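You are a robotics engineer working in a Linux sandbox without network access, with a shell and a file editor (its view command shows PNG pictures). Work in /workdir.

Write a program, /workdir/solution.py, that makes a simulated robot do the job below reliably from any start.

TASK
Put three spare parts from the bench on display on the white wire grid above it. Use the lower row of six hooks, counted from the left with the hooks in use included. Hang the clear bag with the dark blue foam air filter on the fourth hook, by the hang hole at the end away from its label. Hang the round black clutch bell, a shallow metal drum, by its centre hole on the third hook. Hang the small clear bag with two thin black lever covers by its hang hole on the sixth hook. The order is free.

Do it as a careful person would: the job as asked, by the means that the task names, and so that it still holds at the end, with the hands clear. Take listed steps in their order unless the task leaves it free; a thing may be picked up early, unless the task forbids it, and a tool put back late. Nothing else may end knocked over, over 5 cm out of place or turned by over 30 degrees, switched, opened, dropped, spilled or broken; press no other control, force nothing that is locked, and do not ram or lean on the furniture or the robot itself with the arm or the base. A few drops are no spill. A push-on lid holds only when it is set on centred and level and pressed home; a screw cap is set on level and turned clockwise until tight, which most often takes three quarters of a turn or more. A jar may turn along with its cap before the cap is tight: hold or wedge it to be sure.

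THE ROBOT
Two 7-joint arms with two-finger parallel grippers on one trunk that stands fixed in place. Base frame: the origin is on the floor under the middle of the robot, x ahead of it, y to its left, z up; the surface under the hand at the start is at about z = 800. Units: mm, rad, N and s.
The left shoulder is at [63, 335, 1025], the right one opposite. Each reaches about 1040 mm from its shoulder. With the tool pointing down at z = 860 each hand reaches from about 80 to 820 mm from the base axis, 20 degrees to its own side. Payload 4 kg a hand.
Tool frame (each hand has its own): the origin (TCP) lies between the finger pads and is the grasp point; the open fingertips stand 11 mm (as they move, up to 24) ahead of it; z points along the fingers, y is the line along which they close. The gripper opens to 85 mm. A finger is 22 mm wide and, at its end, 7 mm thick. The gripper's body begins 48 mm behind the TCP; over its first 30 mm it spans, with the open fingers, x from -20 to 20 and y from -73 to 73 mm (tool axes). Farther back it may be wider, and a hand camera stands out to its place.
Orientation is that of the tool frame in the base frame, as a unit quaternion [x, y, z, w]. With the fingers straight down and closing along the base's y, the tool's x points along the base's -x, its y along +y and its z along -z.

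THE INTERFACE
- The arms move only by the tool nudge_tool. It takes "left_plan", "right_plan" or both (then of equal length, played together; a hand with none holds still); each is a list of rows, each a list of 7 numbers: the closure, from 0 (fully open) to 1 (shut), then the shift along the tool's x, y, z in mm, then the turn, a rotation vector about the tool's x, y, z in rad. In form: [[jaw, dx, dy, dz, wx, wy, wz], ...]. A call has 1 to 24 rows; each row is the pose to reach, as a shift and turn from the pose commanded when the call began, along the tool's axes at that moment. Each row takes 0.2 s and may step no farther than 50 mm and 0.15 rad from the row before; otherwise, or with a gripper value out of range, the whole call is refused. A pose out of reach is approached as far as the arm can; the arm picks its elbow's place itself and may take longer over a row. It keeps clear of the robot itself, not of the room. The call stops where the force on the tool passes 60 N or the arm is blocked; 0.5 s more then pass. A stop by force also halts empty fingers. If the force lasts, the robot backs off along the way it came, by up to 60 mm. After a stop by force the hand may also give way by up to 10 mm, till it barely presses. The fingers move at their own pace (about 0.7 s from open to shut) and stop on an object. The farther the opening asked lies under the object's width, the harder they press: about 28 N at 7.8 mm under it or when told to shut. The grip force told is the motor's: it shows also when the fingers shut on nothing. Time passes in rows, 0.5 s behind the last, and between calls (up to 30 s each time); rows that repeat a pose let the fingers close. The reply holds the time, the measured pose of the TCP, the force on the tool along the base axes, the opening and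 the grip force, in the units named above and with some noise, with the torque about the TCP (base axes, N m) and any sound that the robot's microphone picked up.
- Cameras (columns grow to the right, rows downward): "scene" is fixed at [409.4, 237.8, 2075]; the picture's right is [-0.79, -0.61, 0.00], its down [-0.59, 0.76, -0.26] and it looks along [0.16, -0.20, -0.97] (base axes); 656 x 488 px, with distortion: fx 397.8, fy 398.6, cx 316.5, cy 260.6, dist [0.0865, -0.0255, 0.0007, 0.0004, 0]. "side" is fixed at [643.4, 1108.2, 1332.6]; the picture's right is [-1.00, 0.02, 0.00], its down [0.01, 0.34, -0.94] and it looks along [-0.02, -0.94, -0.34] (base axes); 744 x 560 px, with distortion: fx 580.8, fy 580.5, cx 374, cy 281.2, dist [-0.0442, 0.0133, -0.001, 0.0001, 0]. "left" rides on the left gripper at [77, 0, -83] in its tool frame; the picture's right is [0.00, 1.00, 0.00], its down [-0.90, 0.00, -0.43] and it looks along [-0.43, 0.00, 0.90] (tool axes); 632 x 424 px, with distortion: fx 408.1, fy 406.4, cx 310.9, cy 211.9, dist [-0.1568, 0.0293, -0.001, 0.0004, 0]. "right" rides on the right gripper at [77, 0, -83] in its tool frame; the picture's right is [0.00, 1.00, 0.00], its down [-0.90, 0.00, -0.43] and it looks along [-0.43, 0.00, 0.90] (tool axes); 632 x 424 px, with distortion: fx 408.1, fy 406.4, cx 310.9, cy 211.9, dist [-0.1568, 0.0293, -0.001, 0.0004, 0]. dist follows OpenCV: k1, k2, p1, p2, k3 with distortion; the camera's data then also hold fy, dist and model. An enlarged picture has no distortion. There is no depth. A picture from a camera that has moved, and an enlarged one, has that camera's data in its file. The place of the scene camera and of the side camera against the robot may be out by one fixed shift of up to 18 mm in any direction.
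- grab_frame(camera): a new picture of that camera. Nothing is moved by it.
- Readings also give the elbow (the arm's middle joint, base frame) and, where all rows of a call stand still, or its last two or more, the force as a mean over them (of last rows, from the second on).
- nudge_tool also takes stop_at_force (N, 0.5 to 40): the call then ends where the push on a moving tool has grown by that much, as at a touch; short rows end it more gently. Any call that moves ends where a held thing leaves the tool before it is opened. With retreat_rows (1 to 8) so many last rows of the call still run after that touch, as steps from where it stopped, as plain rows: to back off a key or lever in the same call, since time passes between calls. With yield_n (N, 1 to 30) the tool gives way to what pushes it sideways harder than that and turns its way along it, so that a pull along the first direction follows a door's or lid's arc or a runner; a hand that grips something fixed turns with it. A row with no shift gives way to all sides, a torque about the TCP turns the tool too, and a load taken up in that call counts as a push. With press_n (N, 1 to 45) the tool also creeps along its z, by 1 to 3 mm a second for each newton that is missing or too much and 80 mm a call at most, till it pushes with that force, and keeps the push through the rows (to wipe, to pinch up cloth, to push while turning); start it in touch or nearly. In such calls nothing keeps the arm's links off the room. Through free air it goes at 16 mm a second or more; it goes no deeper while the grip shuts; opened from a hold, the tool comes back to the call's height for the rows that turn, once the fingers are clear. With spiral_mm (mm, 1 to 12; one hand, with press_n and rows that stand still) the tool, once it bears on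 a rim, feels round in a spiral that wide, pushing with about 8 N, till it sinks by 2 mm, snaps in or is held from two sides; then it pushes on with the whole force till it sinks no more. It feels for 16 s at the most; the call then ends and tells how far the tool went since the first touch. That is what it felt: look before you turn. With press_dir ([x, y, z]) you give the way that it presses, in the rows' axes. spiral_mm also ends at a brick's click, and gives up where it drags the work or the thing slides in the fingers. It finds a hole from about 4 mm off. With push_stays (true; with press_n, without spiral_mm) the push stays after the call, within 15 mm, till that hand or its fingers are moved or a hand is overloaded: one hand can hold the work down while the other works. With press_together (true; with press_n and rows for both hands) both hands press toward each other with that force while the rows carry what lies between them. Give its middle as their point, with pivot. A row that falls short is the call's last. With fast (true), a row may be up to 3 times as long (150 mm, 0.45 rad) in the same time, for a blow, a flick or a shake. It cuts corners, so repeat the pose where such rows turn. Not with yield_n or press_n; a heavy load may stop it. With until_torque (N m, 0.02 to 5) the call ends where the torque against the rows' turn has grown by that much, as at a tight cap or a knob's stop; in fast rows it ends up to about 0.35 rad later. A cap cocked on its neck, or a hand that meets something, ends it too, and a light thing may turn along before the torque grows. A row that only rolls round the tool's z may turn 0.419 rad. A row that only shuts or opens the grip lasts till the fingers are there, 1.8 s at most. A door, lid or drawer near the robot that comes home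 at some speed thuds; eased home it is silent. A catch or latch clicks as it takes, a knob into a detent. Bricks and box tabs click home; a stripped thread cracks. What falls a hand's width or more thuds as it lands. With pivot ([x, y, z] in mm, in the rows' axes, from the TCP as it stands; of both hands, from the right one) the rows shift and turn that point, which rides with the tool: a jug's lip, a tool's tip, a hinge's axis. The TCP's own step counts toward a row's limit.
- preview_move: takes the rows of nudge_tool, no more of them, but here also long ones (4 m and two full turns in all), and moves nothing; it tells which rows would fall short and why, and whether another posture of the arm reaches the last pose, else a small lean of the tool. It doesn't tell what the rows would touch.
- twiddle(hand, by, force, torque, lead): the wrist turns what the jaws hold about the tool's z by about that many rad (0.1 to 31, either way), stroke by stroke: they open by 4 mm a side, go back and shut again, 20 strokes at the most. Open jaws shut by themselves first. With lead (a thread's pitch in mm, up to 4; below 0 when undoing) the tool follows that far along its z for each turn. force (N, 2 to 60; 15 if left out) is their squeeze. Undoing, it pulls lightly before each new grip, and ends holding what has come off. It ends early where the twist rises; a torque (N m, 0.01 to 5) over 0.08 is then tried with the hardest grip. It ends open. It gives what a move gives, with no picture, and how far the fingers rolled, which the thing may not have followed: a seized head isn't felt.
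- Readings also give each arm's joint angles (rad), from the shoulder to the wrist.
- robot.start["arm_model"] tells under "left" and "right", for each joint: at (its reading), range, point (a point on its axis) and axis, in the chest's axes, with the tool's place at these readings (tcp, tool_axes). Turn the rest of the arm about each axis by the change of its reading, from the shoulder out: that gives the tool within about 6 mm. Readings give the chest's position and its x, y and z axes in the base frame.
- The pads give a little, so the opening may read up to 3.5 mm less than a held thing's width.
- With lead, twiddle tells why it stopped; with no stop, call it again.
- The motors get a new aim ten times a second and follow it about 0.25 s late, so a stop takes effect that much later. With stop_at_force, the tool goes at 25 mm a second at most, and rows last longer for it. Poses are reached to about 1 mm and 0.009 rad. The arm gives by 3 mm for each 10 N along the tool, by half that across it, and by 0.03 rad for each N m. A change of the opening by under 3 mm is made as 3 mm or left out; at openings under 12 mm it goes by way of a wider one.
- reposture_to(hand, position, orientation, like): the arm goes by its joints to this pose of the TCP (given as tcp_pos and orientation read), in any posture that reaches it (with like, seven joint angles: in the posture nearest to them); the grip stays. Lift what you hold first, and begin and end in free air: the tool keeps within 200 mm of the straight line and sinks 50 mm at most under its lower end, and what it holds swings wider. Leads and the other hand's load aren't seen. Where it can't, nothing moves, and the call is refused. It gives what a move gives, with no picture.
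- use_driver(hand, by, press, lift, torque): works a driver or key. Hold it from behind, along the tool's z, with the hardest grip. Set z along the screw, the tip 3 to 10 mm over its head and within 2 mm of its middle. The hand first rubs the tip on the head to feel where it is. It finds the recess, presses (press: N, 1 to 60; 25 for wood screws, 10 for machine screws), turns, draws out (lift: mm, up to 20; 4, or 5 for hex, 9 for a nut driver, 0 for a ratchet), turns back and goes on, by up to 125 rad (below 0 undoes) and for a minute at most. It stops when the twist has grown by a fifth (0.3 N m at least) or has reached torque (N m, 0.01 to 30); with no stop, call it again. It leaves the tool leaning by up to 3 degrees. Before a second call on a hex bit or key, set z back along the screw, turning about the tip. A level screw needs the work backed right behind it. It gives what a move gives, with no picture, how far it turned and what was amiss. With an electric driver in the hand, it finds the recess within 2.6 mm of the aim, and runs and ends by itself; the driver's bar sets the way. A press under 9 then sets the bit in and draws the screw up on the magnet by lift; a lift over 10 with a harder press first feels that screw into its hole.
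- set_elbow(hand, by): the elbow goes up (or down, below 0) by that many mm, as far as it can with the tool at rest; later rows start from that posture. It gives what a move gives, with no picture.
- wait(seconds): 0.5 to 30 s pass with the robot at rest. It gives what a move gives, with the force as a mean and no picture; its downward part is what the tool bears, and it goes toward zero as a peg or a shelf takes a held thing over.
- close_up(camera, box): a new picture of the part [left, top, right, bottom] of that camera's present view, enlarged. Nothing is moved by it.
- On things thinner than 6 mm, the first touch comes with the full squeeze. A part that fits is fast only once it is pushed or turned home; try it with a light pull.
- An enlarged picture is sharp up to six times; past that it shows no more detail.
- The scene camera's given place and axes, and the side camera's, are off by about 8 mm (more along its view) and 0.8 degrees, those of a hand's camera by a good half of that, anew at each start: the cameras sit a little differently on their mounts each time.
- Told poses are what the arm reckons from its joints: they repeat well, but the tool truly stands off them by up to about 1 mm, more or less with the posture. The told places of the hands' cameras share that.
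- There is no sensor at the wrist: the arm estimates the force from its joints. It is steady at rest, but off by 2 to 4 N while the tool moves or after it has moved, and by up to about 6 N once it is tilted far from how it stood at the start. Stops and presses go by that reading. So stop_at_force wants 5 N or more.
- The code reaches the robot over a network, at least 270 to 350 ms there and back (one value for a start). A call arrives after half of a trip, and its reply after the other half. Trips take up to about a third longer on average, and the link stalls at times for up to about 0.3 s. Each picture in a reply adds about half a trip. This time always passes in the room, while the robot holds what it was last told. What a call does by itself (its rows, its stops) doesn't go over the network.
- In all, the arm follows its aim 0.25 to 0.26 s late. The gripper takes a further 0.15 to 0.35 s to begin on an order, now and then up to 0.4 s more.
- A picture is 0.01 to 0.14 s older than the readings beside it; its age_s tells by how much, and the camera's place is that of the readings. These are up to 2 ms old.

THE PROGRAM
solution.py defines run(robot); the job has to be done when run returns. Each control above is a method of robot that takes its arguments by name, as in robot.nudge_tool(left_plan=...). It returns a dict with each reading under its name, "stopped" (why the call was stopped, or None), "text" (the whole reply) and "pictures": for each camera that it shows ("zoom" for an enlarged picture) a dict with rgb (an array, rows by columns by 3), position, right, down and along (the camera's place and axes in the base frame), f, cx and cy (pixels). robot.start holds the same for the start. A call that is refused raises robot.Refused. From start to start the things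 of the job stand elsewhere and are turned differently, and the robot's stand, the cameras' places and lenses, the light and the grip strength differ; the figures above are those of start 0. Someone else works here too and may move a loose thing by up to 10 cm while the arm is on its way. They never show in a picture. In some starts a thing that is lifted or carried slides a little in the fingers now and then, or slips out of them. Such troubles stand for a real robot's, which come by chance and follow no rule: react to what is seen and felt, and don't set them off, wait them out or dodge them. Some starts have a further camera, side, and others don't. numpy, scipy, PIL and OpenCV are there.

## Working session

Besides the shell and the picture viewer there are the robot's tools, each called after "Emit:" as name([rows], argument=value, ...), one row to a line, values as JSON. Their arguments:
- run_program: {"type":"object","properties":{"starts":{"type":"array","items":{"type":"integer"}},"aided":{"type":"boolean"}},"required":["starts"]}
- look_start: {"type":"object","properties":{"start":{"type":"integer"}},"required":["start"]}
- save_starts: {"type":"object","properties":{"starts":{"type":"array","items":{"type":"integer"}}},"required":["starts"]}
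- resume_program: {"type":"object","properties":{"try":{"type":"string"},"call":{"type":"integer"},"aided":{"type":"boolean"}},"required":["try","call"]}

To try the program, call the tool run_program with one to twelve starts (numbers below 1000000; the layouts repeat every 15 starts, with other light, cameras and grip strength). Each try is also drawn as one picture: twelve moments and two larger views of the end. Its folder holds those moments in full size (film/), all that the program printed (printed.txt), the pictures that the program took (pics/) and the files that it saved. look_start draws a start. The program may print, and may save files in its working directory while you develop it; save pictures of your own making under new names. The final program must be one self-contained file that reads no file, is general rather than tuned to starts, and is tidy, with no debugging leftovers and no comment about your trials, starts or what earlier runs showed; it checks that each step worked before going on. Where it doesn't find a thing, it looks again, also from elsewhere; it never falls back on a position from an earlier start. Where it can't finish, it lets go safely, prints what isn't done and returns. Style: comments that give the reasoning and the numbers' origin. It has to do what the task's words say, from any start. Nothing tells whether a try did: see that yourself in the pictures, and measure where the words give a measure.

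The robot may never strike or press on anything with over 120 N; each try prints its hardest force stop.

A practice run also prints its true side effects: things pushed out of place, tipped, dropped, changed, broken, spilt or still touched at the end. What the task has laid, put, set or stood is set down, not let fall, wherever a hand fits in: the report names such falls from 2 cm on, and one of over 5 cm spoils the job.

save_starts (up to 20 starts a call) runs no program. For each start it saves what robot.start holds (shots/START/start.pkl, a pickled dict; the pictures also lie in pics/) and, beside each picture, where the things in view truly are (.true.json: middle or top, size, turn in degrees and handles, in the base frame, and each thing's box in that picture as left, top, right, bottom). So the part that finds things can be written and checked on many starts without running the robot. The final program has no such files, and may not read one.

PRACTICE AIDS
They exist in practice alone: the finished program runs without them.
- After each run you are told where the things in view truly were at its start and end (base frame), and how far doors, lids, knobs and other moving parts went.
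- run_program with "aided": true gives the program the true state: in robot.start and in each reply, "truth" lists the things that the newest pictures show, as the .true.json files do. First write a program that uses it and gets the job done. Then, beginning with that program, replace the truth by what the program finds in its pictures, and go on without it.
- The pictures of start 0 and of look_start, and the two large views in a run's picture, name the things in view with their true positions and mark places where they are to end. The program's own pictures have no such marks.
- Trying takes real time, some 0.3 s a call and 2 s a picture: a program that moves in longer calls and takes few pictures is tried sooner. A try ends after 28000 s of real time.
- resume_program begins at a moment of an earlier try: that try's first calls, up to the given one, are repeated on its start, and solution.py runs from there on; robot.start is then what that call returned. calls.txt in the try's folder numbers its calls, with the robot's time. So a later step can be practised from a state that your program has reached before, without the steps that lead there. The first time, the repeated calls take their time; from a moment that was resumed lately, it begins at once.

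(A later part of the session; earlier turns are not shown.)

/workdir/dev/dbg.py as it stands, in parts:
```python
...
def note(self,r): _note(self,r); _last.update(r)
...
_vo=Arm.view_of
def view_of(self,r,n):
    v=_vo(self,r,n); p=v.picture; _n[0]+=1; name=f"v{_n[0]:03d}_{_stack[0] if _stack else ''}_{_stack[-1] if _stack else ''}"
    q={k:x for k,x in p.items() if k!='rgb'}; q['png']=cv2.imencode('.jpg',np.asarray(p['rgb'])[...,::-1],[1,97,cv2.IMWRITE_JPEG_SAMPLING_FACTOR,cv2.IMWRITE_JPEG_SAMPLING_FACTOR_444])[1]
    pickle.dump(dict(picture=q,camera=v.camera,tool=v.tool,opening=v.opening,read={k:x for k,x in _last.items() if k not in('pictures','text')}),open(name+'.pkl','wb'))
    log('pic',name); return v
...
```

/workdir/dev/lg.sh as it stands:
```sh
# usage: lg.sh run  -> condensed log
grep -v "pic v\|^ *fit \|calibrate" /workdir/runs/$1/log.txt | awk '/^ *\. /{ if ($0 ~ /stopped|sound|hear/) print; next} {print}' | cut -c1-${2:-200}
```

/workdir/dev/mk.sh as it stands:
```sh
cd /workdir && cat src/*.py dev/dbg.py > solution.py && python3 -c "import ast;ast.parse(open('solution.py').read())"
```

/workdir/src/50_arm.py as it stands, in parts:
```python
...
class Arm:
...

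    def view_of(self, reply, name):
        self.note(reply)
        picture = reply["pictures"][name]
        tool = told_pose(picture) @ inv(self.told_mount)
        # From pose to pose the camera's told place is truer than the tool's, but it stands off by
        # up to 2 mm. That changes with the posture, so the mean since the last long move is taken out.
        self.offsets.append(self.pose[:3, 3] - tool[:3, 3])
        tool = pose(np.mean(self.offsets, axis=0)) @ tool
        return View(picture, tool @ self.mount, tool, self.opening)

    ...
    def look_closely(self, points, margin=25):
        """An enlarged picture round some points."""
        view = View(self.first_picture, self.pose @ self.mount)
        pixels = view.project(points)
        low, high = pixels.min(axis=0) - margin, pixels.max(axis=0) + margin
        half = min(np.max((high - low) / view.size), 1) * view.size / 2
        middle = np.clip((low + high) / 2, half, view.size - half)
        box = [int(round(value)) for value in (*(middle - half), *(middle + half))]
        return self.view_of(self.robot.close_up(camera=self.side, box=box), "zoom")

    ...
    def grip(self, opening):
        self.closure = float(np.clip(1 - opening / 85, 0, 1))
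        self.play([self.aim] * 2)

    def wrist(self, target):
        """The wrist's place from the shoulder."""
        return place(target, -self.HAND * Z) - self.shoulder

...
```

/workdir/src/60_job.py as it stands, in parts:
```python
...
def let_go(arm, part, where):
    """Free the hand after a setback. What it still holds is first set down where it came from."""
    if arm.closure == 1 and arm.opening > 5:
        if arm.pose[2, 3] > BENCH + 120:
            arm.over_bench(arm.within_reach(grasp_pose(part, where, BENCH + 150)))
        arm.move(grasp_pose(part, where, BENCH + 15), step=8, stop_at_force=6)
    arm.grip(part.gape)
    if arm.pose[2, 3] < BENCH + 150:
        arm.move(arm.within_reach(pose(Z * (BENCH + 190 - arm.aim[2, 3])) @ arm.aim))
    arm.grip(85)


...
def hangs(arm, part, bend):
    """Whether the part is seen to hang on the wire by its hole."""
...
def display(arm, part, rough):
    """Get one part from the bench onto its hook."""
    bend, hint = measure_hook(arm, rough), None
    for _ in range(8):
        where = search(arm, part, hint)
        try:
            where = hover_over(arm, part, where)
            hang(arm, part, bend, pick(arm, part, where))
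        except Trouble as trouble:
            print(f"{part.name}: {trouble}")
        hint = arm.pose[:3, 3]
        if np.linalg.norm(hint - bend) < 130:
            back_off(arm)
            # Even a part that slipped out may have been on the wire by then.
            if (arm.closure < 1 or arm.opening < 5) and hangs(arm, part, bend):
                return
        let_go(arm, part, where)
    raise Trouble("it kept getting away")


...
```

Emit:
run_program(starts=[6,0,1,2], aided=true)

```text
start 6: the program crashed; ended at 22 s after 3 calls; force stops 0; side effects: none; picture: runs/011_start6/film.png
truly, at the start (base frame, mm): air filter pack middle [623.0, 260.0, 808.0], turned -90.0 degrees; fourth lower bench hook top [1030.0, 25.0, 1130.0], turned -90.0 degrees; clutch bell middle [486.0, 42.0, 812.0], turned -166.0 degrees; third lower bench hook top [1030.0, 175.0, 1130.0], turned -90.0 degrees; lever cover pack middle [421.0, -134.0, 808.0], turned 86.0 degrees; sixth lower bench hook top [1030.0, -275.0, 1130.0], turned -90.0 degrees
truly, at the end (base frame, mm): air filter pack middle [623.0, 260.0, 808.0], turned -90.0 degrees; fourth lower bench hook top [1030.0, 25.0, 1130.0], turned -90.0 degrees; clutch bell middle [486.0, 42.0, 812.0], turned -166.0 degrees; third lower bench hook top [1030.0, 175.0, 1130.0], turned -90.0 degrees; lever cover pack middle [421.0, -134.0, 808.0], turned 86.0 degrees; sixth lower bench hook top [1030.0, -275.0, 1130.0], turned -90.0 degrees; bearing pack middle [1017.0, 474.0, 1049.0], turned -92.0 degrees; bearing pack middle [1038.0, 474.0, 1349.0], turned -89.0 degrees; rear brake pad pack middle [1020.0, 327.0, 1063.0], turned -87.0 degrees; bearing pack middle [626.0, 559.0, 806.0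], turned -93.0 degrees; front brake pad pack middle [634.0, 406.0, 805.0], turned -87.0 degrees; front brake pad pack middle [1020.0, 327.0, 1363.0], turned -88.0 degrees; indicator bulb middle [700.0, -527.0, 832.0], turned 180.0 degrees; indicator bulb middle [700.0, -562.0, 832.0], turned 180.0 degrees; ink pad middle [892.0, 470.0, 808.0], turned -90.0 degrees; blackened bulb middle [700.0, -597.0, 832.0], turned 180.0 degrees
truly, parts that move: sundries drawer slides from 0 (shut) to 330 (open) mm: 0 at the start, 0 to 0 on the way, 0 at the end
Traceback (most recent call last):
  File "solution.py", line 1031, in run
    row = survey_row(arms, [part.hook for part in parts])
  File "solution.py", line 1075, in g
    try: r=f(*a,**k)
           ~^^^^^^^^
  File "solution.py", line 773, in survey_row
    views.append(arm.look())
                 ~~~~~~~~^^
  File "solution.py", line 663, in look
    return self.view_of(self.robot.grab_frame(camera=self.side), self.side)
           ~~~~~~~~~~~~^^^^^^^^^^^^^^^^^^^^^^^^^^^^^^^^^^^^^^^^^^^^^^^^^^^^
  File "solution.py", line 1061, in view_of
    v=_vo(self,r,n); p=v.picture; _n[0]+=1; name=f"v{_n[0]:03d}_{_stack[0] if _stack else ''}_{_stack[-1] if _stack else ''}"
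  File "solution.py", line 653, in view_of
    self.note(reply)
    ~~~~~~~~~^^^^^^^
  File "solution.py", line 1057, in note
    def note(self,r): _note(self,r); _last.update(r)
                      ~~~~~^^^^^^^^
  File "solution.py", line 642, in note
    axes = Rotation.from_quat(reply[self.side + "_orientation"]).as_matrix()
                              ~~~~~^^^^^^^^^^^^^^^^^^^^^^^^^^^^
KeyError: 'left_orientation'

start 0: the program crashed; ended at 22 s after 3 calls; force stops 0; side effects: none; picture: runs/011_start0/film.png
truly, at the start (base frame, mm): air filter pack middle [546.0, 310.0, 808.0], turned -90.0 degrees; fourth lower bench hook top [980.0, 75.0, 1130.0], turned -90.0 degrees; clutch bell middle [331.0, 458.0, 812.0], turned 50.0 degrees; third lower bench hook top [980.0, 225.0, 1130.0], turned -90.0 degrees; lever cover pack middle [322.0, -79.0, 808.0], turned -111.0 degrees; sixth lower bench hook top [980.0, -225.0, 1130.0], turned -90.0 degrees
truly, at the end (base frame, mm): air filter pack middle [546.0, 310.0, 808.0], turned -90.0 degrees; fourth lower bench hook top [980.0, 75.0, 1130.0], turned -90.0 degrees; clutch bell middle [331.0, 458.0, 812.0], turned 50.0 degrees; third lower bench hook top [980.0, 225.0, 1130.0], turned -90.0 degrees; lever cover pack middle [322.0, -79.0, 808.0], turned -111.0 degrees; sixth lower bench hook top [980.0, -225.0, 1130.0], turned -90.0 degrees; bearing pack middle [968.0, 524.0, 1049.0], turned -92.0 degrees; bearing pack middle [988.0, 524.0, 1349.0], turned -89.0 degrees; rear brake pad pack middle [970.0, 377.0, 1063.0], turned -87.0 degrees; front brake pad pack middle [970.0, 377.0, 1363.0], turned -88.0 degrees; indicator bulb middle [650.0, -476.0, 832.0], turned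 180.0 degrees; indicator bulb middle [650.0, -511.0, 832.0], turned 180.0 degrees; front brake pad pack middle [1000.0, 377.0, 1363.0], turned -92.0 degrees; blackened bulb middle [650.0, -546.0, 832.0], turned 180.0 degrees; ink pad middle [815.0, 520.0, 808.0], turned -90.0 degrees; bulb rack middle [650.0, -530.0, 812.0], turned 180.0 degrees
Traceback (most recent call last):
  File "solution.py", line 1031, in run
    row = survey_row(arms, [part.hook for part in parts])
  File "solution.py", line 1075, in g
    try: r=f(*a,**k)
           ~^^^^^^^^
  File "solution.py", line 773, in survey_row
    views.append(arm.look())
                 ~~~~~~~~^^
  File "solution.py", line 663, in look
    return self.view_of(self.robot.grab_frame(camera=self.side), self.side)
           ~~~~~~~~~~~~^^^^^^^^^^^^^^^^^^^^^^^^^^^^^^^^^^^^^^^^^^^^^^^^^^^^
  File "solution.py", line 1061, in view_of
    v=_vo(self,r,n); p=v.picture; _n[0]+=1; name=f"v{_n[0]:03d}_{_stack[0] if _stack else ''}_{_stack[-1] if _stack else ''}"
  File "solution.py", line 653, in view_of
    self.note(reply)
    ~~~~~~~~~^^^^^^^
  File "solution.py", line 1057, in note
    def note(self,r): _note(self,r); _last.update(r)
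                      ~~~~~^^^^^^^^
  File "solution.py", line 642, in note
    axes = Rotation.from_quat(reply[self.side + "_orientation"]).as_matrix()
                              ~~~~~^^^^^^^^^^^^^^^^^^^^^^^^^^^^
KeyError: 'left_orientation'

start 1: the program crashed; ended at 21 s after 3 calls; force stops 0; side effects: none; picture: runs/011_start1/film.png
truly, at the start (base frame, mm): air filter pack middle [498.0, 310.0, 808.0], turned -90.0 degrees; fourth lower bench hook top [980.0, 75.0, 1130.0], turned -90.0 degrees; clutch bell middle [315.0, 276.0, 812.0], turned -17.0 degrees; third lower bench hook top [980.0, 225.0, 1130.0], turned -90.0 degrees; lever cover pack middle [426.0, 17.0, 808.0], turned -96.0 degrees; sixth lower bench hook top [980.0, -225.0, 1130.0], turned -90.0 degrees
truly, at the end (base frame, mm): air filter pack middle [498.0, 310.0, 808.0], turned -90.0 degrees; fourth lower bench hook top [980.0, 75.0, 1130.0], turned -90.0 degrees; clutch bell middle [315.0, 276.0, 812.0], turned -17.0 degrees; third lower bench hook top [980.0, 225.0, 1130.0], turned -90.0 degrees; lever cover pack middle [426.0, 17.0, 808.0], turned -96.0 degrees; sixth lower bench hook top [980.0, -225.0, 1130.0], turned -90.0 degrees; bearing pack middle [968.0, 524.0, 1049.0], turned -92.0 degrees; bearing pack middle [988.0, 524.0, 1349.0], turned -89.0 degrees; rear brake pad pack middle [970.0, 377.0, 1063.0], turned -87.0 degrees; front brake pad pack middle [970.0, 377.0, 1363.0], turned -88.0 degrees; front brake pad pack middle [1000.0, 377.0, 1363.0], turned -92.0 degrees; ink pad middle [767.0, 520.0, 808.0], turned -90.0 degrees; rubber stamp middle [837.0, 630.0, 839.0], turned -90.0 degrees; front brake pad pack middle [509.0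, 456.0, 805.0], turned -87.0 degrees; bearing pack middle [501.0, 609.0, 806.0], turned -93.0 degrees
Traceback (most recent call last):
  File "solution.py", line 1031, in run
    row = survey_row(arms, [part.hook for part in parts])
  File "solution.py", line 1075, in g
    try: r=f(*a,**k)
           ~^^^^^^^^
  File "solution.py", line 773, in survey_row
    views.append(arm.look())
                 ~~~~~~~~^^
  File "solution.py", line 663, in look
    return self.view_of(self.robot.grab_frame(camera=self.side), self.side)
           ~~~~~~~~~~~~^^^^^^^^^^^^^^^^^^^^^^^^^^^^^^^^^^^^^^^^^^^^^^^^^^^^
  File "solution.py", line 1061, in view_of
    v=_vo(self,r,n); p=v.picture; _n[0]+=1; name=f"v{_n[0]:03d}_{_stack[0] if _stack else ''}_{_stack[-1] if _stack else ''}"
  File "solution.py", line 653, in view_of
    self.note(reply)
    ~~~~~~~~~^^^^^^^
  File "solution.py", line 1057, in note
    def note(self,r): _note(self,r); _last.update(r)
                      ~~~~~^^^^^^^^
  File "solution.py", line 642, in note
    axes = Rotation.from_quat(reply[self.side + "_orientation"]).as_matrix()
                              ~~~~~^^^^^^^^^^^^^^^^^^^^^^^^^^^^
KeyError: 'left_orientation'

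start 2: the program crashed; ended at 22 s after 3 calls; force stops 0; side effects: none; picture: runs/011_start2/film.png
truly, at the start (base frame, mm): air filter pack middle [625.0, 360.0, 808.0], turned -90.0 degrees; fourth lower bench hook top [1030.0, 125.0, 1130.0], turned -90.0 degrees; clutch bell middle [401.0, 407.0, 812.0], turned -115.0 degrees; third lower bench hook top [1030.0, 275.0, 1130.0], turned -90.0 degrees; lever cover pack middle [371.0, 181.0, 808.0], turned -10.0 degrees; sixth lower bench hook top [1030.0, -175.0, 1130.0], turned -90.0 degrees
truly, at the end (base frame, mm): air filter pack middle [625.0, 360.0, 808.0], turned -90.0 degrees; fourth lower bench hook top [1030.0, 125.0, 1130.0], turned -90.0 degrees; clutch bell middle [401.0, 407.0, 812.0], turned -115.0 degrees; third lower bench hook top [1030.0, 275.0, 1130.0], turned -90.0 degrees; lever cover pack middle [371.0, 181.0, 808.0], turned -10.0 degrees; sixth lower bench hook top [1030.0, -175.0, 1130.0], turned -90.0 degrees; rear brake pad pack middle [1020.0, 427.0, 1063.0], turned -87.0 degrees; bearing pack middle [1018.0, 574.0, 1049.0], turned -92.0 degrees; bearing pack middle [1038.0, 574.0, 1349.0], turned -89.0 degrees; front brake pad pack middle [1020.0, 427.0, 1363.0], turned -88.0 degrees; front brake pad pack middle [636.0, 506.0, 805.0], turned -87.0 degrees; front brake pad pack middle [1050.0, 427.0, 1363.0], turned -92.0 degrees; blackened bulb middle [700.0, -497.0, 832.0], turned 180.0 degrees; indicator bulb middle [700.0, -462.0, 832.0], turned 180.0 degrees; indicator bulb middle [700.0, -427.0, 832.0], turned 180.0 degrees; bearing pack middle [628.0, 659.0, 806.0], turned -93.0 degrees
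Traceback (most recent call last):
  File "solution.py", line 1031, in run
    row = survey_row(arms, [part.hook for part in parts])
  File "solution.py", line 1075, in g
    try: r=f(*a,**k)
           ~^^^^^^^^
  File "solution.py", line 773, in survey_row
    views.append(arm.look())
                 ~~~~~~~~^^
  File "solution.py", line 663, in look
    return self.view_of(self.robot.grab_frame(camera=self.side), self.side)
           ~~~~~~~~~~~~^^^^^^^^^^^^^^^^^^^^^^^^^^^^^^^^^^^^^^^^^^^^^^^^^^^^
  File "solution.py", line 1061, in view_of
    v=_vo(self,r,n); p=v.picture; _n[0]+=1; name=f"v{_n[0]:03d}_{_stack[0] if _stack else ''}_{_stack[-1] if _stack else ''}"
  File "solution.py", line 653, in view_of
    self.note(reply)
    ~~~~~~~~~^^^^^^^
  File "solution.py", line 1057, in note
    def note(self,r): _note(self,r); _last.update(r)
                      ~~~~~^^^^^^^^
  File "solution.py", line 642, in note
    axes = Rotation.from_quat(reply[self.side + "_orientation"]).as_matrix()
                              ~~~~~^^^^^^^^^^^^^^^^^^^^^^^^^^^^
KeyError: 'left_orientation'
```

```bash
cd /workdir && python3 - <<'E'
def sub(f,a,b):
    s=open(f).read(); assert s.count(a)==1,(f,a,s.count(a)); open(f,'w').write(s.replace(a,b))
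f='src/50_arm.py'
sub(f,'''    def view_of(self, reply, name):
        self.note(reply)
        picture = reply["pictures"][name]
''','''    def view_of(self, picture):
''')
sub(f,'''self.robot.grab_frame(camera=self.side), self.side)''','''self.robot.grab_frame(camera=self.side)["pictures"][self.side])''')
sub(f,'''self.robot.close_up(camera=self.side, box=box), "zoom")''','''self.robot.close_up(camera=self.side, box=box)["pictures"]["zoom"])''')
sub('dev/dbg.py','''def view_of(self,r,n):
    v=_vo(self,r,n); p=v.picture;''','''def view_of(self,p):
    v=_vo(self,p);''')
E
cat > dev/sub.py <<'E'
def sub(f,a,b):
    f='/workdir/'+f; s=open(f).read(); assert s.count(a)==1,(f,a,s.count(a)); open(f,'w').write(s.replace(a,b))
E
rm -rf runs/011_*; sh dev/mk.sh
```

```text
(no output)
```

Emit:
run_program(starts=[6,0,1], aided=true)

```text
start 6: the program ran to its end; ended at 314 s after 149 calls; force stops 0; side effects: none; picture: runs/012_start6/film.png
truly, at the start (base frame, mm): air filter pack middle [623.0, 260.0, 808.0], turned -90.0 degrees; fourth lower bench hook top [1030.0, 25.0, 1130.0], turned -90.0 degrees; clutch bell middle [486.0, 42.0, 812.0], turned -166.0 degrees; third lower bench hook top [1030.0, 175.0, 1130.0], turned -90.0 degrees; lever cover pack middle [421.0, -134.0, 808.0], turned 86.0 degrees; sixth lower bench hook top [1030.0, -275.0, 1130.0], turned -90.0 degrees
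truly, at the end (base frame, mm): air filter pack middle [1015.0, 25.0, 1027.0], turned -90.0 degrees; fourth lower bench hook top [1030.0, 25.0, 1130.0], turned -90.0 degrees; clutch bell middle [1011.0, 175.0, 1123.0], turned -90.0 degrees; third lower bench hook top [1030.0, 175.0, 1130.0], turned -90.0 degrees; lever cover pack middle [1014.0, -275.0, 1065.0], turned -90.0 degrees; sixth lower bench hook top [1030.0, -275.0, 1130.0], turned -90.0 degrees; bearing pack middle [626.0, 559.0, 806.0], turned -93.0 degrees; front brake pad pack middle [634.0, 406.0, 805.0], turned -87.0 degrees; indicator bulb middle [700.0, -527.0, 832.0], turned 180.0 degrees; indicator bulb middle [700.0, -562.0, 832.0], turned 180.0 degrees; blackened bulb middle [700.0, -597.0, 832.0], turned 180.0 degrees; bulb rack middle [700.0, -580.0, 812.0], turned 180.0 degrees; stock slip pad middle [602.0, 730.0, 804.0], turned -87.0 degrees; sundries drawer middle [493.0, -382.0, 679.0], slid to 0.0 (shut 0.0, open 330.0); brakes drawer middle [493.0, 581.0, 679.0], slid to 0.0 (shut 0.0, open 330.0)
truly, parts that move: sundries drawer slides from 0 (shut) to 330 (open) mm: 0 at the start, 0 to 0 on the way, 0 at the end; brakes drawer slides from 0 (shut) to 330 (open) mm: 0 at the start, 0 to 0 on the way, 0 at the end; degreaser spray bottle trigger turns from 0 (shut) to 20 (open) degrees: -0 at the start, -0 to -0 on the way, -0 at the end; tester power switch turns from -12 (shut) to 12 (open) degrees: -12 at the start, -12 to -12 on the way, -12 at the end; plugs drawer slides from 0 (shut) to 330 (open) mm: 0 at the start, 0 to 0 on the way, 0 at the end; test button slides from 0 (shut) to 4 (open) mm: -0 at the start, -0 to -0 on the way, -0 at the end
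the air filter hangs on hook 4
the clutch bell hangs on hook 3
the lever covers hangs on hook 6

start 0: the program ran to its end; ended at 379 s after 202 calls; force stops 0; side effects: none; picture: runs/012_start0/film.png
truly, at the start (base frame, mm): air filter pack middle [546.0, 310.0, 808.0], turned -90.0 degrees; fourth lower bench hook top [980.0, 75.0, 1130.0], turned -90.0 degrees; clutch bell middle [331.0, 458.0, 812.0], turned 50.0 degrees; third lower bench hook top [980.0, 225.0, 1130.0], turned -90.0 degrees; lever cover pack middle [322.0, -79.0, 808.0], turned -111.0 degrees; sixth lower bench hook top [980.0, -225.0, 1130.0], turned -90.0 degrees
truly, at the end (base frame, mm): air filter pack middle [961.0, 74.0, 1027.0], turned -90.0 degrees; fourth lower bench hook top [980.0, 75.0, 1130.0], turned -90.0 degrees; clutch bell middle [960.0, 225.0, 1123.0], turned 90.0 degrees; third lower bench hook top [980.0, 225.0, 1130.0], turned -90.0 degrees; lever cover pack middle [965.0, -225.0, 1065.0], turned -90.0 degrees; sixth lower bench hook top [980.0, -225.0, 1130.0], turned -90.0 degrees; front brake pad pack middle [557.0, 456.0, 805.0], turned -87.0 degrees; bearing pack middle [549.0, 609.0, 806.0], turned -93.0 degrees; indicator bulb middle [650.0, -476.0, 832.0], turned 180.0 degrees; indicator bulb middle [650.0, -511.0, 832.0], turned 180.0 degrees; blackened bulb middle [650.0, -546.0, 832.0], turned 180.0 degrees; bulb rack middle [650.0, -530.0, 812.0], turned 180.0 degrees; stock slip pad middle [525.0, 780.0, 804.0], turned -87.0 degrees
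truly, parts that move: degreaser spray bottle trigger turns from 0 (shut) to 20 (open) degrees: -0 at the start, -0 to -0 on the way, -0 at the end; tester power switch turns from -12 (shut) to 12 (open) degrees: -12 at the start, -12 to -12 on the way, -12 at the end; test button slides from 0 (shut) to 4 (open) mm: -0 at the start, -0 to -0 on the way, -0 at the end; brakes drawer slides from 0 (shut) to 330 (open) mm: 0 at the start, 0 to 0 on the way, 0 at the end; sundries drawer slides from 0 (shut) to 330 (open) mm: 0 at the start, 0 to 0 on the way, 0 at the end
the air filter: it was not in the fingers
the air filter: it no longer lay under the hand
the air filter hangs on hook 4
the clutch bell: it was not in the fingers
the clutch bell hangs on hook 3
the lever covers hangs on hook 6

start 1: the program ran to its end; ended at 337 s after 166 calls; force stops 0; side effects: none; picture: runs/012_start1/film.png
truly, at the start (base frame, mm): air filter pack middle [498.0, 310.0, 808.0], turned -90.0 degrees; fourth lower bench hook top [980.0, 75.0, 1130.0], turned -90.0 degrees; clutch bell middle [315.0, 276.0, 812.0], turned -17.0 degrees; third lower bench hook top [980.0, 225.0, 1130.0], turned -90.0 degrees; lever cover pack middle [426.0, 17.0, 808.0], turned -96.0 degrees; sixth lower bench hook top [980.0, -225.0, 1130.0], turned -90.0 degrees
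truly, at the end (base frame, mm): air filter pack middle [963.0, 75.0, 1027.0], turned -90.0 degrees; fourth lower bench hook top [980.0, 75.0, 1130.0], turned -90.0 degrees; clutch bell middle [961.0, 224.0, 1123.0], turned -90.0 degrees; third lower bench hook top [980.0, 225.0, 1130.0], turned -90.0 degrees; lever cover pack middle [965.0, -225.0, 1065.0], turned -90.0 degrees; sixth lower bench hook top [980.0, -225.0, 1130.0], turned -90.0 degrees; front brake pad pack middle [509.0, 456.0, 805.0], turned -87.0 degrees; bearing pack middle [501.0, 609.0, 806.0], turned -93.0 degrees; stock slip pad middle [477.0, 780.0, 804.0], turned -87.0 degrees
truly, parts that move: degreaser spray bottle trigger turns from 0 (shut) to 20 (open) degrees: -0 at the start, -0 to -0 on the way, -0 at the end; tester power switch turns from -12 (shut) to 12 (open) degrees: -12 at the start, -12 to -12 on the way, -12 at the end; test button slides from 0 (shut) to 4 (open) mm: -0 at the start, -0 to -0 on the way, -0 at the end; plugs drawer slides from 0 (shut) to 330 (open) mm: 0 at the start, 0 to 0 on the way, 0 at the end
the air filter: it no longer lay under the hand
the air filter hangs on hook 4
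the clutch bell hangs on hook 3
the lever covers hangs on hook 6
```

View /workdir/runs/012_start0/film.png

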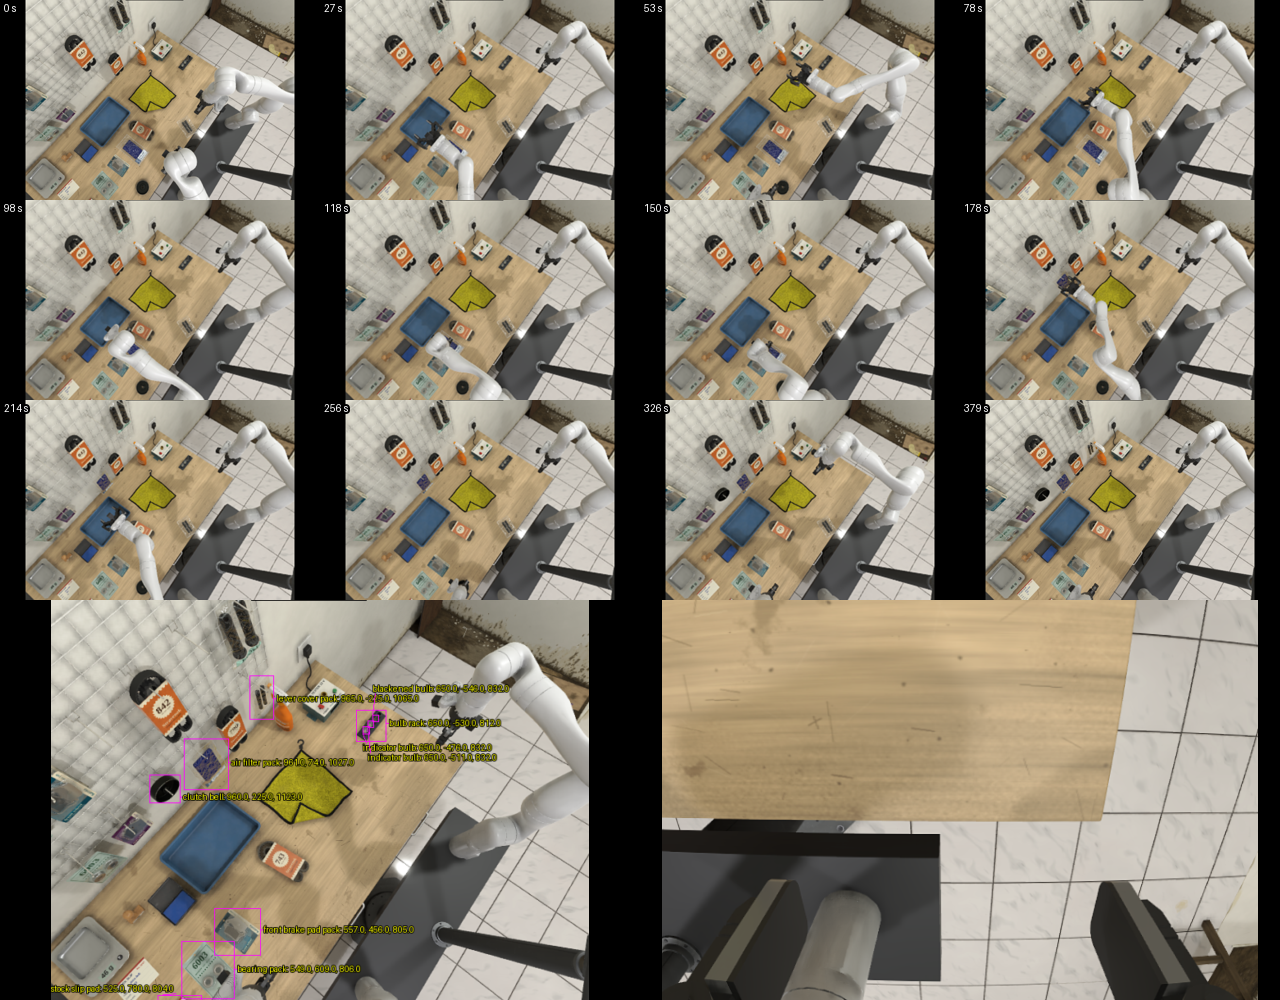

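```bash
cd /workdir && sh dev/lg.sh 012_start0 190 | grep -v "= spot\|= search"
```

```text
 = find_row ([ 932.  522. 1126.], [ 932.  372. 1126.], [ 932.  222. 1126.], [ 932.   72. 1126.], [ 932.  -78. 1126.], [ 932. -228. 1126.])  cpu 4.3
= survey_row ([ 932.  522. 1126.], [ 932.  372. 1126.], [ 932.  222. 1126.], [ 932.   72. 1126.], [ 932.  -78. 1126.], [ 932. -228. 1126.])  cpu 4.6
 = measure_hook [ 929.7   73.2 1127.5]  cpu 0.6
 = hover_over [545.  309.5 808. ][-0.   0.6 -0.1] TRUE [546.0, 310.0, 808.0] yaw 0.0 tilt 0 cpu 0.5
  = still_there [545.8 309.7 808.4][ 0.   0.3 -0. ] TRUE [546.0, 310.0, 808.0] yaw 0.0 tilt 0 cpu 0.0
  . l t 107.4 [573.8 309.7 813.9] e [0.4 0.3 6. ] F [-0.7, 0.7, 0.9] w 85.0 q 0.04 0.73 0.00 1.57 -0.01 0.84 -0.03 stopped in row 4 (left hand): the force on the tool changed by as much as w
  = still_there [546.5 309.6 808.8][ 0.   0.4 -0.1] TRUE [547.0, 310.0, 808.0] yaw 0.0 tilt 0 cpu 0.0
 = pick [-28.1  -0.5  13.9][-180.    -0.1   -0.9] TRUE [546.0, 310.0, 883.0] yaw 0.0 tilt 1 cpu 0.1
  . l t 115.3 [ 740.7   73.2 1154.2] e [-129.8  229.3 -234.1] F [-0.1, -0.7, -0.9] w 45.2 q -0.17 0.53 -0.34 1.66 0.33 0.71 -0.35 stopped (left hand): the held thing left the tool; the comma
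   EXC see_in_hand Trouble('it was not in the fingers')
  EXC hang Trouble('it was not in the fingers')
  . l t 123.7 [573.  309.4 815. ] e [-0.4 -0.  25.7] F [0.3, 0.1, 1.5] w 0.0 q 0.08 0.69 0.07 1.56 -0.06 0.89 0.02 stopped in row 15 (left hand): the force on the tool changed by as much as 
 = let_go None TRUE [594.0, 313.0, 808.0] yaw 2.0 tilt 0 cpu 0.0
 = hover_over [593.2 313.1 807.4][0.2 0.6 1.5] TRUE [594.0, 313.0, 808.0] yaw 2.0 tilt 0 cpu 0.5
   EXC still_there Trouble('it no longer lay under the hand')
  EXC pick Trouble('it no longer lay under the hand')
 = let_go None TRUE [546.0, 341.0, 808.0] yaw 2.0 tilt 0 cpu 0.0
 = hover_over [544.9 340.3 807.8][-0.1  0.5  1.9] TRUE [546.0, 341.0, 808.0] yaw 2.0 tilt 0 cpu 0.4
  = still_there [545.5 340.3 808.3][-0.1  0.3  1.9] TRUE [546.0, 341.0, 808.0] yaw 2.0 tilt 0 cpu 0.0
  . l t 153.3 [573.5 341.3 813.8] e [ 0.5 -0.2  6.1] F [0.2, 0.6, 1.8] w 85.0 q -0.02 0.73 0.01 1.58 -0.01 0.84 -0.00 stopped in row 4 (left hand): the force on the tool changed by as much a
  = still_there [546.2 340.4 808.7][-0.   0.4  1.9] TRUE [546.0, 341.0, 808.0] yaw 2.0 tilt 0 cpu 0.0
 = pick [-28.3   0.1  13.8][179.9  -0.2   0.9] TRUE [545.0, 341.0, 882.0] yaw 2.0 tilt 0 cpu 0.1
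  = see_in_hand [-28.2   0.1  13.9] hole [70.3 -0.  14.4] turn [0.2 0.3 0.1] TRUE in hand [-28.3  -0.7  14.3] tilt 65
   = see_in_hand [-28.2   0.1  13.9] hole [70.3 -0.  14.4] turn [0.1 0.3 0.1] TRUE in hand [-27.7  -1.   13.8] tilt 65
   = see_in_hand [-28.2   0.1  13.9] hole [70.3 -0.  14.4] turn [0.1 0.3 0.1] TRUE in hand [-28.7  -0.8  13.8] tilt 65
   = wire_in_hole (0.182, 13.8) TRUE [888.0, 74.0, 1038.0] yaw 0.0 tilt 65 cpu 0.0
  = thread ([ 929.7   73.2 1127.5], [-28.2   0.1  13.9][-179.9    0.1   -0.5]) TRUE [888.0, 74.0, 1038.0] yaw 0.0 tilt 65 cpu 0.2
 = hang None TRUE [961.0, 74.0, 1027.0] yaw 0.0 tilt 90 cpu 0.3
  = wire_in_hole (3.43, 42.8) TRUE [961.0, 74.0, 1027.0] yaw 0.0 tilt 90 cpu 0.0
 = hangs True TRUE [961.0, 74.0, 1027.0] yaw 0.0 tilt 90 cpu 0.1
= display None TRUE [961.0, 74.0, 1027.0] yaw 0.0 tilt 90 cpu 4.6
 = measure_hook [ 929.7  224.2 1127.8]  cpu 0.6
 = hover_over [330.3 457.7 813. ][-0.   0.1  0. ] TRUE [331.0, 458.0, 812.0] yaw 140.0 tilt 0 cpu 0.1
  = still_there [330.8 457.7 812.1][-0.1  0.2  0. ] TRUE [331.0, 458.0, 812.0] yaw 140.0 tilt 0 cpu 0.0
  . l t 234.7 [330.8 457.7 818.9] e [0.5 0.3 6.3] F [0.3, -0.2, 1.8] w 42.5 q -0.61 0.40 -0.21 2.28 0.17 0.48 0.27 stopped in row 4 (left hand): the force on the tool changed by as much as w
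  = still_there [331.1 457.6 812.1][-0.1  0.4 -0. ] TRUE [331.0, 458.0, 812.0] yaw 140.0 tilt 0 cpu 0.0
  . l t 239.5 [331.3 458.  903. ] e [-0.1  0.4 -8.2] F [-0.8, 0.0, -1.1] w 0.0 q -0.67 0.22 -0.26 2.19 0.08 0.74 0.35 stopped in row 4 (left hand): the held thing left the tool; the commande
  EXC pick Trouble('it was not in the fingers')
 = let_go None TRUE [331.0, 458.0, 812.0] yaw 138.0 tilt 0 cpu 0.0
 = hover_over [330.3 457.8 813.2][-0. -0. -0.] TRUE [331.0, 458.0, 812.0] yaw 138.0 tilt 0 cpu 0.1
  = still_there [330.8 457.8 812.3][-0.1  0.2 -0. ] TRUE [331.0, 458.0, 812.0] yaw 138.0 tilt 0 cpu 0.0
  . l t 256.0 [330.8 457.8 819.1] e [0.6 0.1 6. ] F [0.8, 0.7, 2.0] w 42.1 q -0.60 0.40 -0.20 2.28 0.17 0.48 0.26 stopped in row 4 (left hand): the force on the tool changed by as much as w 
  = still_there [331.3 457.8 812.2][-0.2  0.3 -0. ] TRUE [331.0, 458.0, 812.0] yaw 138.0 tilt 0 cpu 0.0
 = pick [-0.2 -0.2 15.4][179.9   0.2  -0.2] TRUE [331.0, 458.0, 887.0] yaw 137.0 tilt 0 cpu 0.1
  = see_in_hand [ 0.5  0.  16.5] hole [ 0.5  0.  19.5] turn [ 0.1 -1.6 -0.1] TRUE in hand [ 0.4  0.1 16.1] tilt 65
   = see_in_hand [ 0.5  0.  16.5] hole [ 0.5  0.  19.5] turn [ 0.1 -1.6 -0.1] TRUE in hand [-0.2 -0.2 16. ] tilt 64
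   = see_in_hand [ 0.4 -0.  16.6] hole [ 0.5 -0.  19.6] turn [ 0.2 -1.5 -0.1] TRUE in hand [ 0.5  0.  16.3] tilt 64
   = wire_in_hole (1.48, 19.7) TRUE [926.0, 224.0, 1132.0] yaw 157.0 tilt 64 cpu 0.0
  = thread ([ 929.7  224.2 1127.8], [ 0.4 -0.  16.6][-179.8   -0.2    2.4]) TRUE [926.0, 224.0, 1132.0] yaw 157.0 tilt 64 cpu 0.2
 = hang None TRUE [960.0, 225.0, 1123.0] yaw 180.0 tilt 90 cpu 0.3
  = wire_in_hole (2.11, 45.7) TRUE [960.0, 225.0, 1123.0] yaw 180.0 tilt 90 cpu 0.0
 = hangs True TRUE [960.0, 225.0, 1123.0] yaw 180.0 tilt 90 cpu 0.1
= display None TRUE [960.0, 225.0, 1123.0] yaw 180.0 tilt 90 cpu 1.7
 = measure_hook [ 931.3 -226.  1126.7]  cpu 0.7
 = hover_over [321.7 -79.1 807.9][ -0.2  -0.9 -21.4] TRUE [322.0, -79.0, 808.0] yaw -21.0 tilt 0 cpu 0.5
  = still_there [321.8 -78.8 807.6][ -0.    0.1 -21.3] TRUE [322.0, -79.0, 808.0] yaw -21.0 tilt 0 cpu 0.0
  . r t 340.9 [321.8 -78.8 822.3] e [0.5 0.9 6.5] F [0.7, 0.7, 1.9] w 52.3 q 0.60 0.48 -0.21 2.08 0.18 0.59 -1.32 stopped in row 4 (right hand): the force on the tool changed by as much as  
  = still_there [321.9 -79.  807.7][ -0.1   0.4 -21.3] TRUE [322.0, -79.0, 808.0] yaw -21.0 tilt 0 cpu 0.1
 = pick [ 0.1  0.4 23.3][179.9  -0.3   0.5] TRUE [321.0, -79.0, 882.0] yaw -21.0 tilt 0 cpu 0.1
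  = see_in_hand [-0.1 -0.  23.5] hole [60.5 -0.2 23.7] turn [0.1 0.1 0.2] TRUE in hand [ 0.5 -0.  22.7] tilt 65
   = see_in_hand [-0.1 -0.  23.5] hole [60.5 -0.2 23.7] turn [0.2 0.1 0.2] TRUE in hand [-0.3  0.1 22.9] tilt 65
   = see_in_hand [-3.1 -0.  25.6] hole [57.5 -0.  24.4] turn [ 0.2 -1.2  0. ] TRUE in hand [-2.9 -0.2 25.2] tilt 66
   = wire_in_hole (1.75, 13.3) TRUE [906.0, -226.0, 1070.0] yaw 0.0 tilt 66 cpu 0.0
  = thread ([ 931.3 -226.  1126.7], [-3.1 -0.  25.6][-179.8    0.     1.9]) TRUE [906.0, -226.0, 1070.0] yaw 0.0 tilt 66 cpu 0.3
 = hang None TRUE [964.0, -225.0, 1065.0] yaw 0.0 tilt 89 cpu 0.4
  = wire_in_hole (2.65, 44.5) TRUE [965.0, -225.0, 1065.0] yaw 0.0 tilt 90 cpu 0.0
 = hangs True TRUE [965.0, -225.0, 1065.0] yaw 0.0 tilt 90 cpu 0.1
= display None TRUE [965.0, -225.0, 1065.0] yaw 0.0 tilt 90 cpu 2.6
```

```bash
cd /workdir && python3 - <<'E'
exec(open('dev/sub.py').read())
sub('src/50_arm.py','''    def wrist(self, target):''','''    def holds(self):
        """Whether something is between the fingers, once they have had time to shut."""
        if self.closure < 1:
            return False
        self.grip(0)
        return self.opening > 5

    def wrist(self, target):''')
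sub('src/60_job.py','if arm.closure == 1 and arm.opening > 5:','if arm.holds():')
sub('src/60_job.py','if (arm.closure < 1 or arm.opening < 5) and hangs(','if not arm.holds() and hangs(')
E
sh dev/mk.sh
```

```text
(no output)
```

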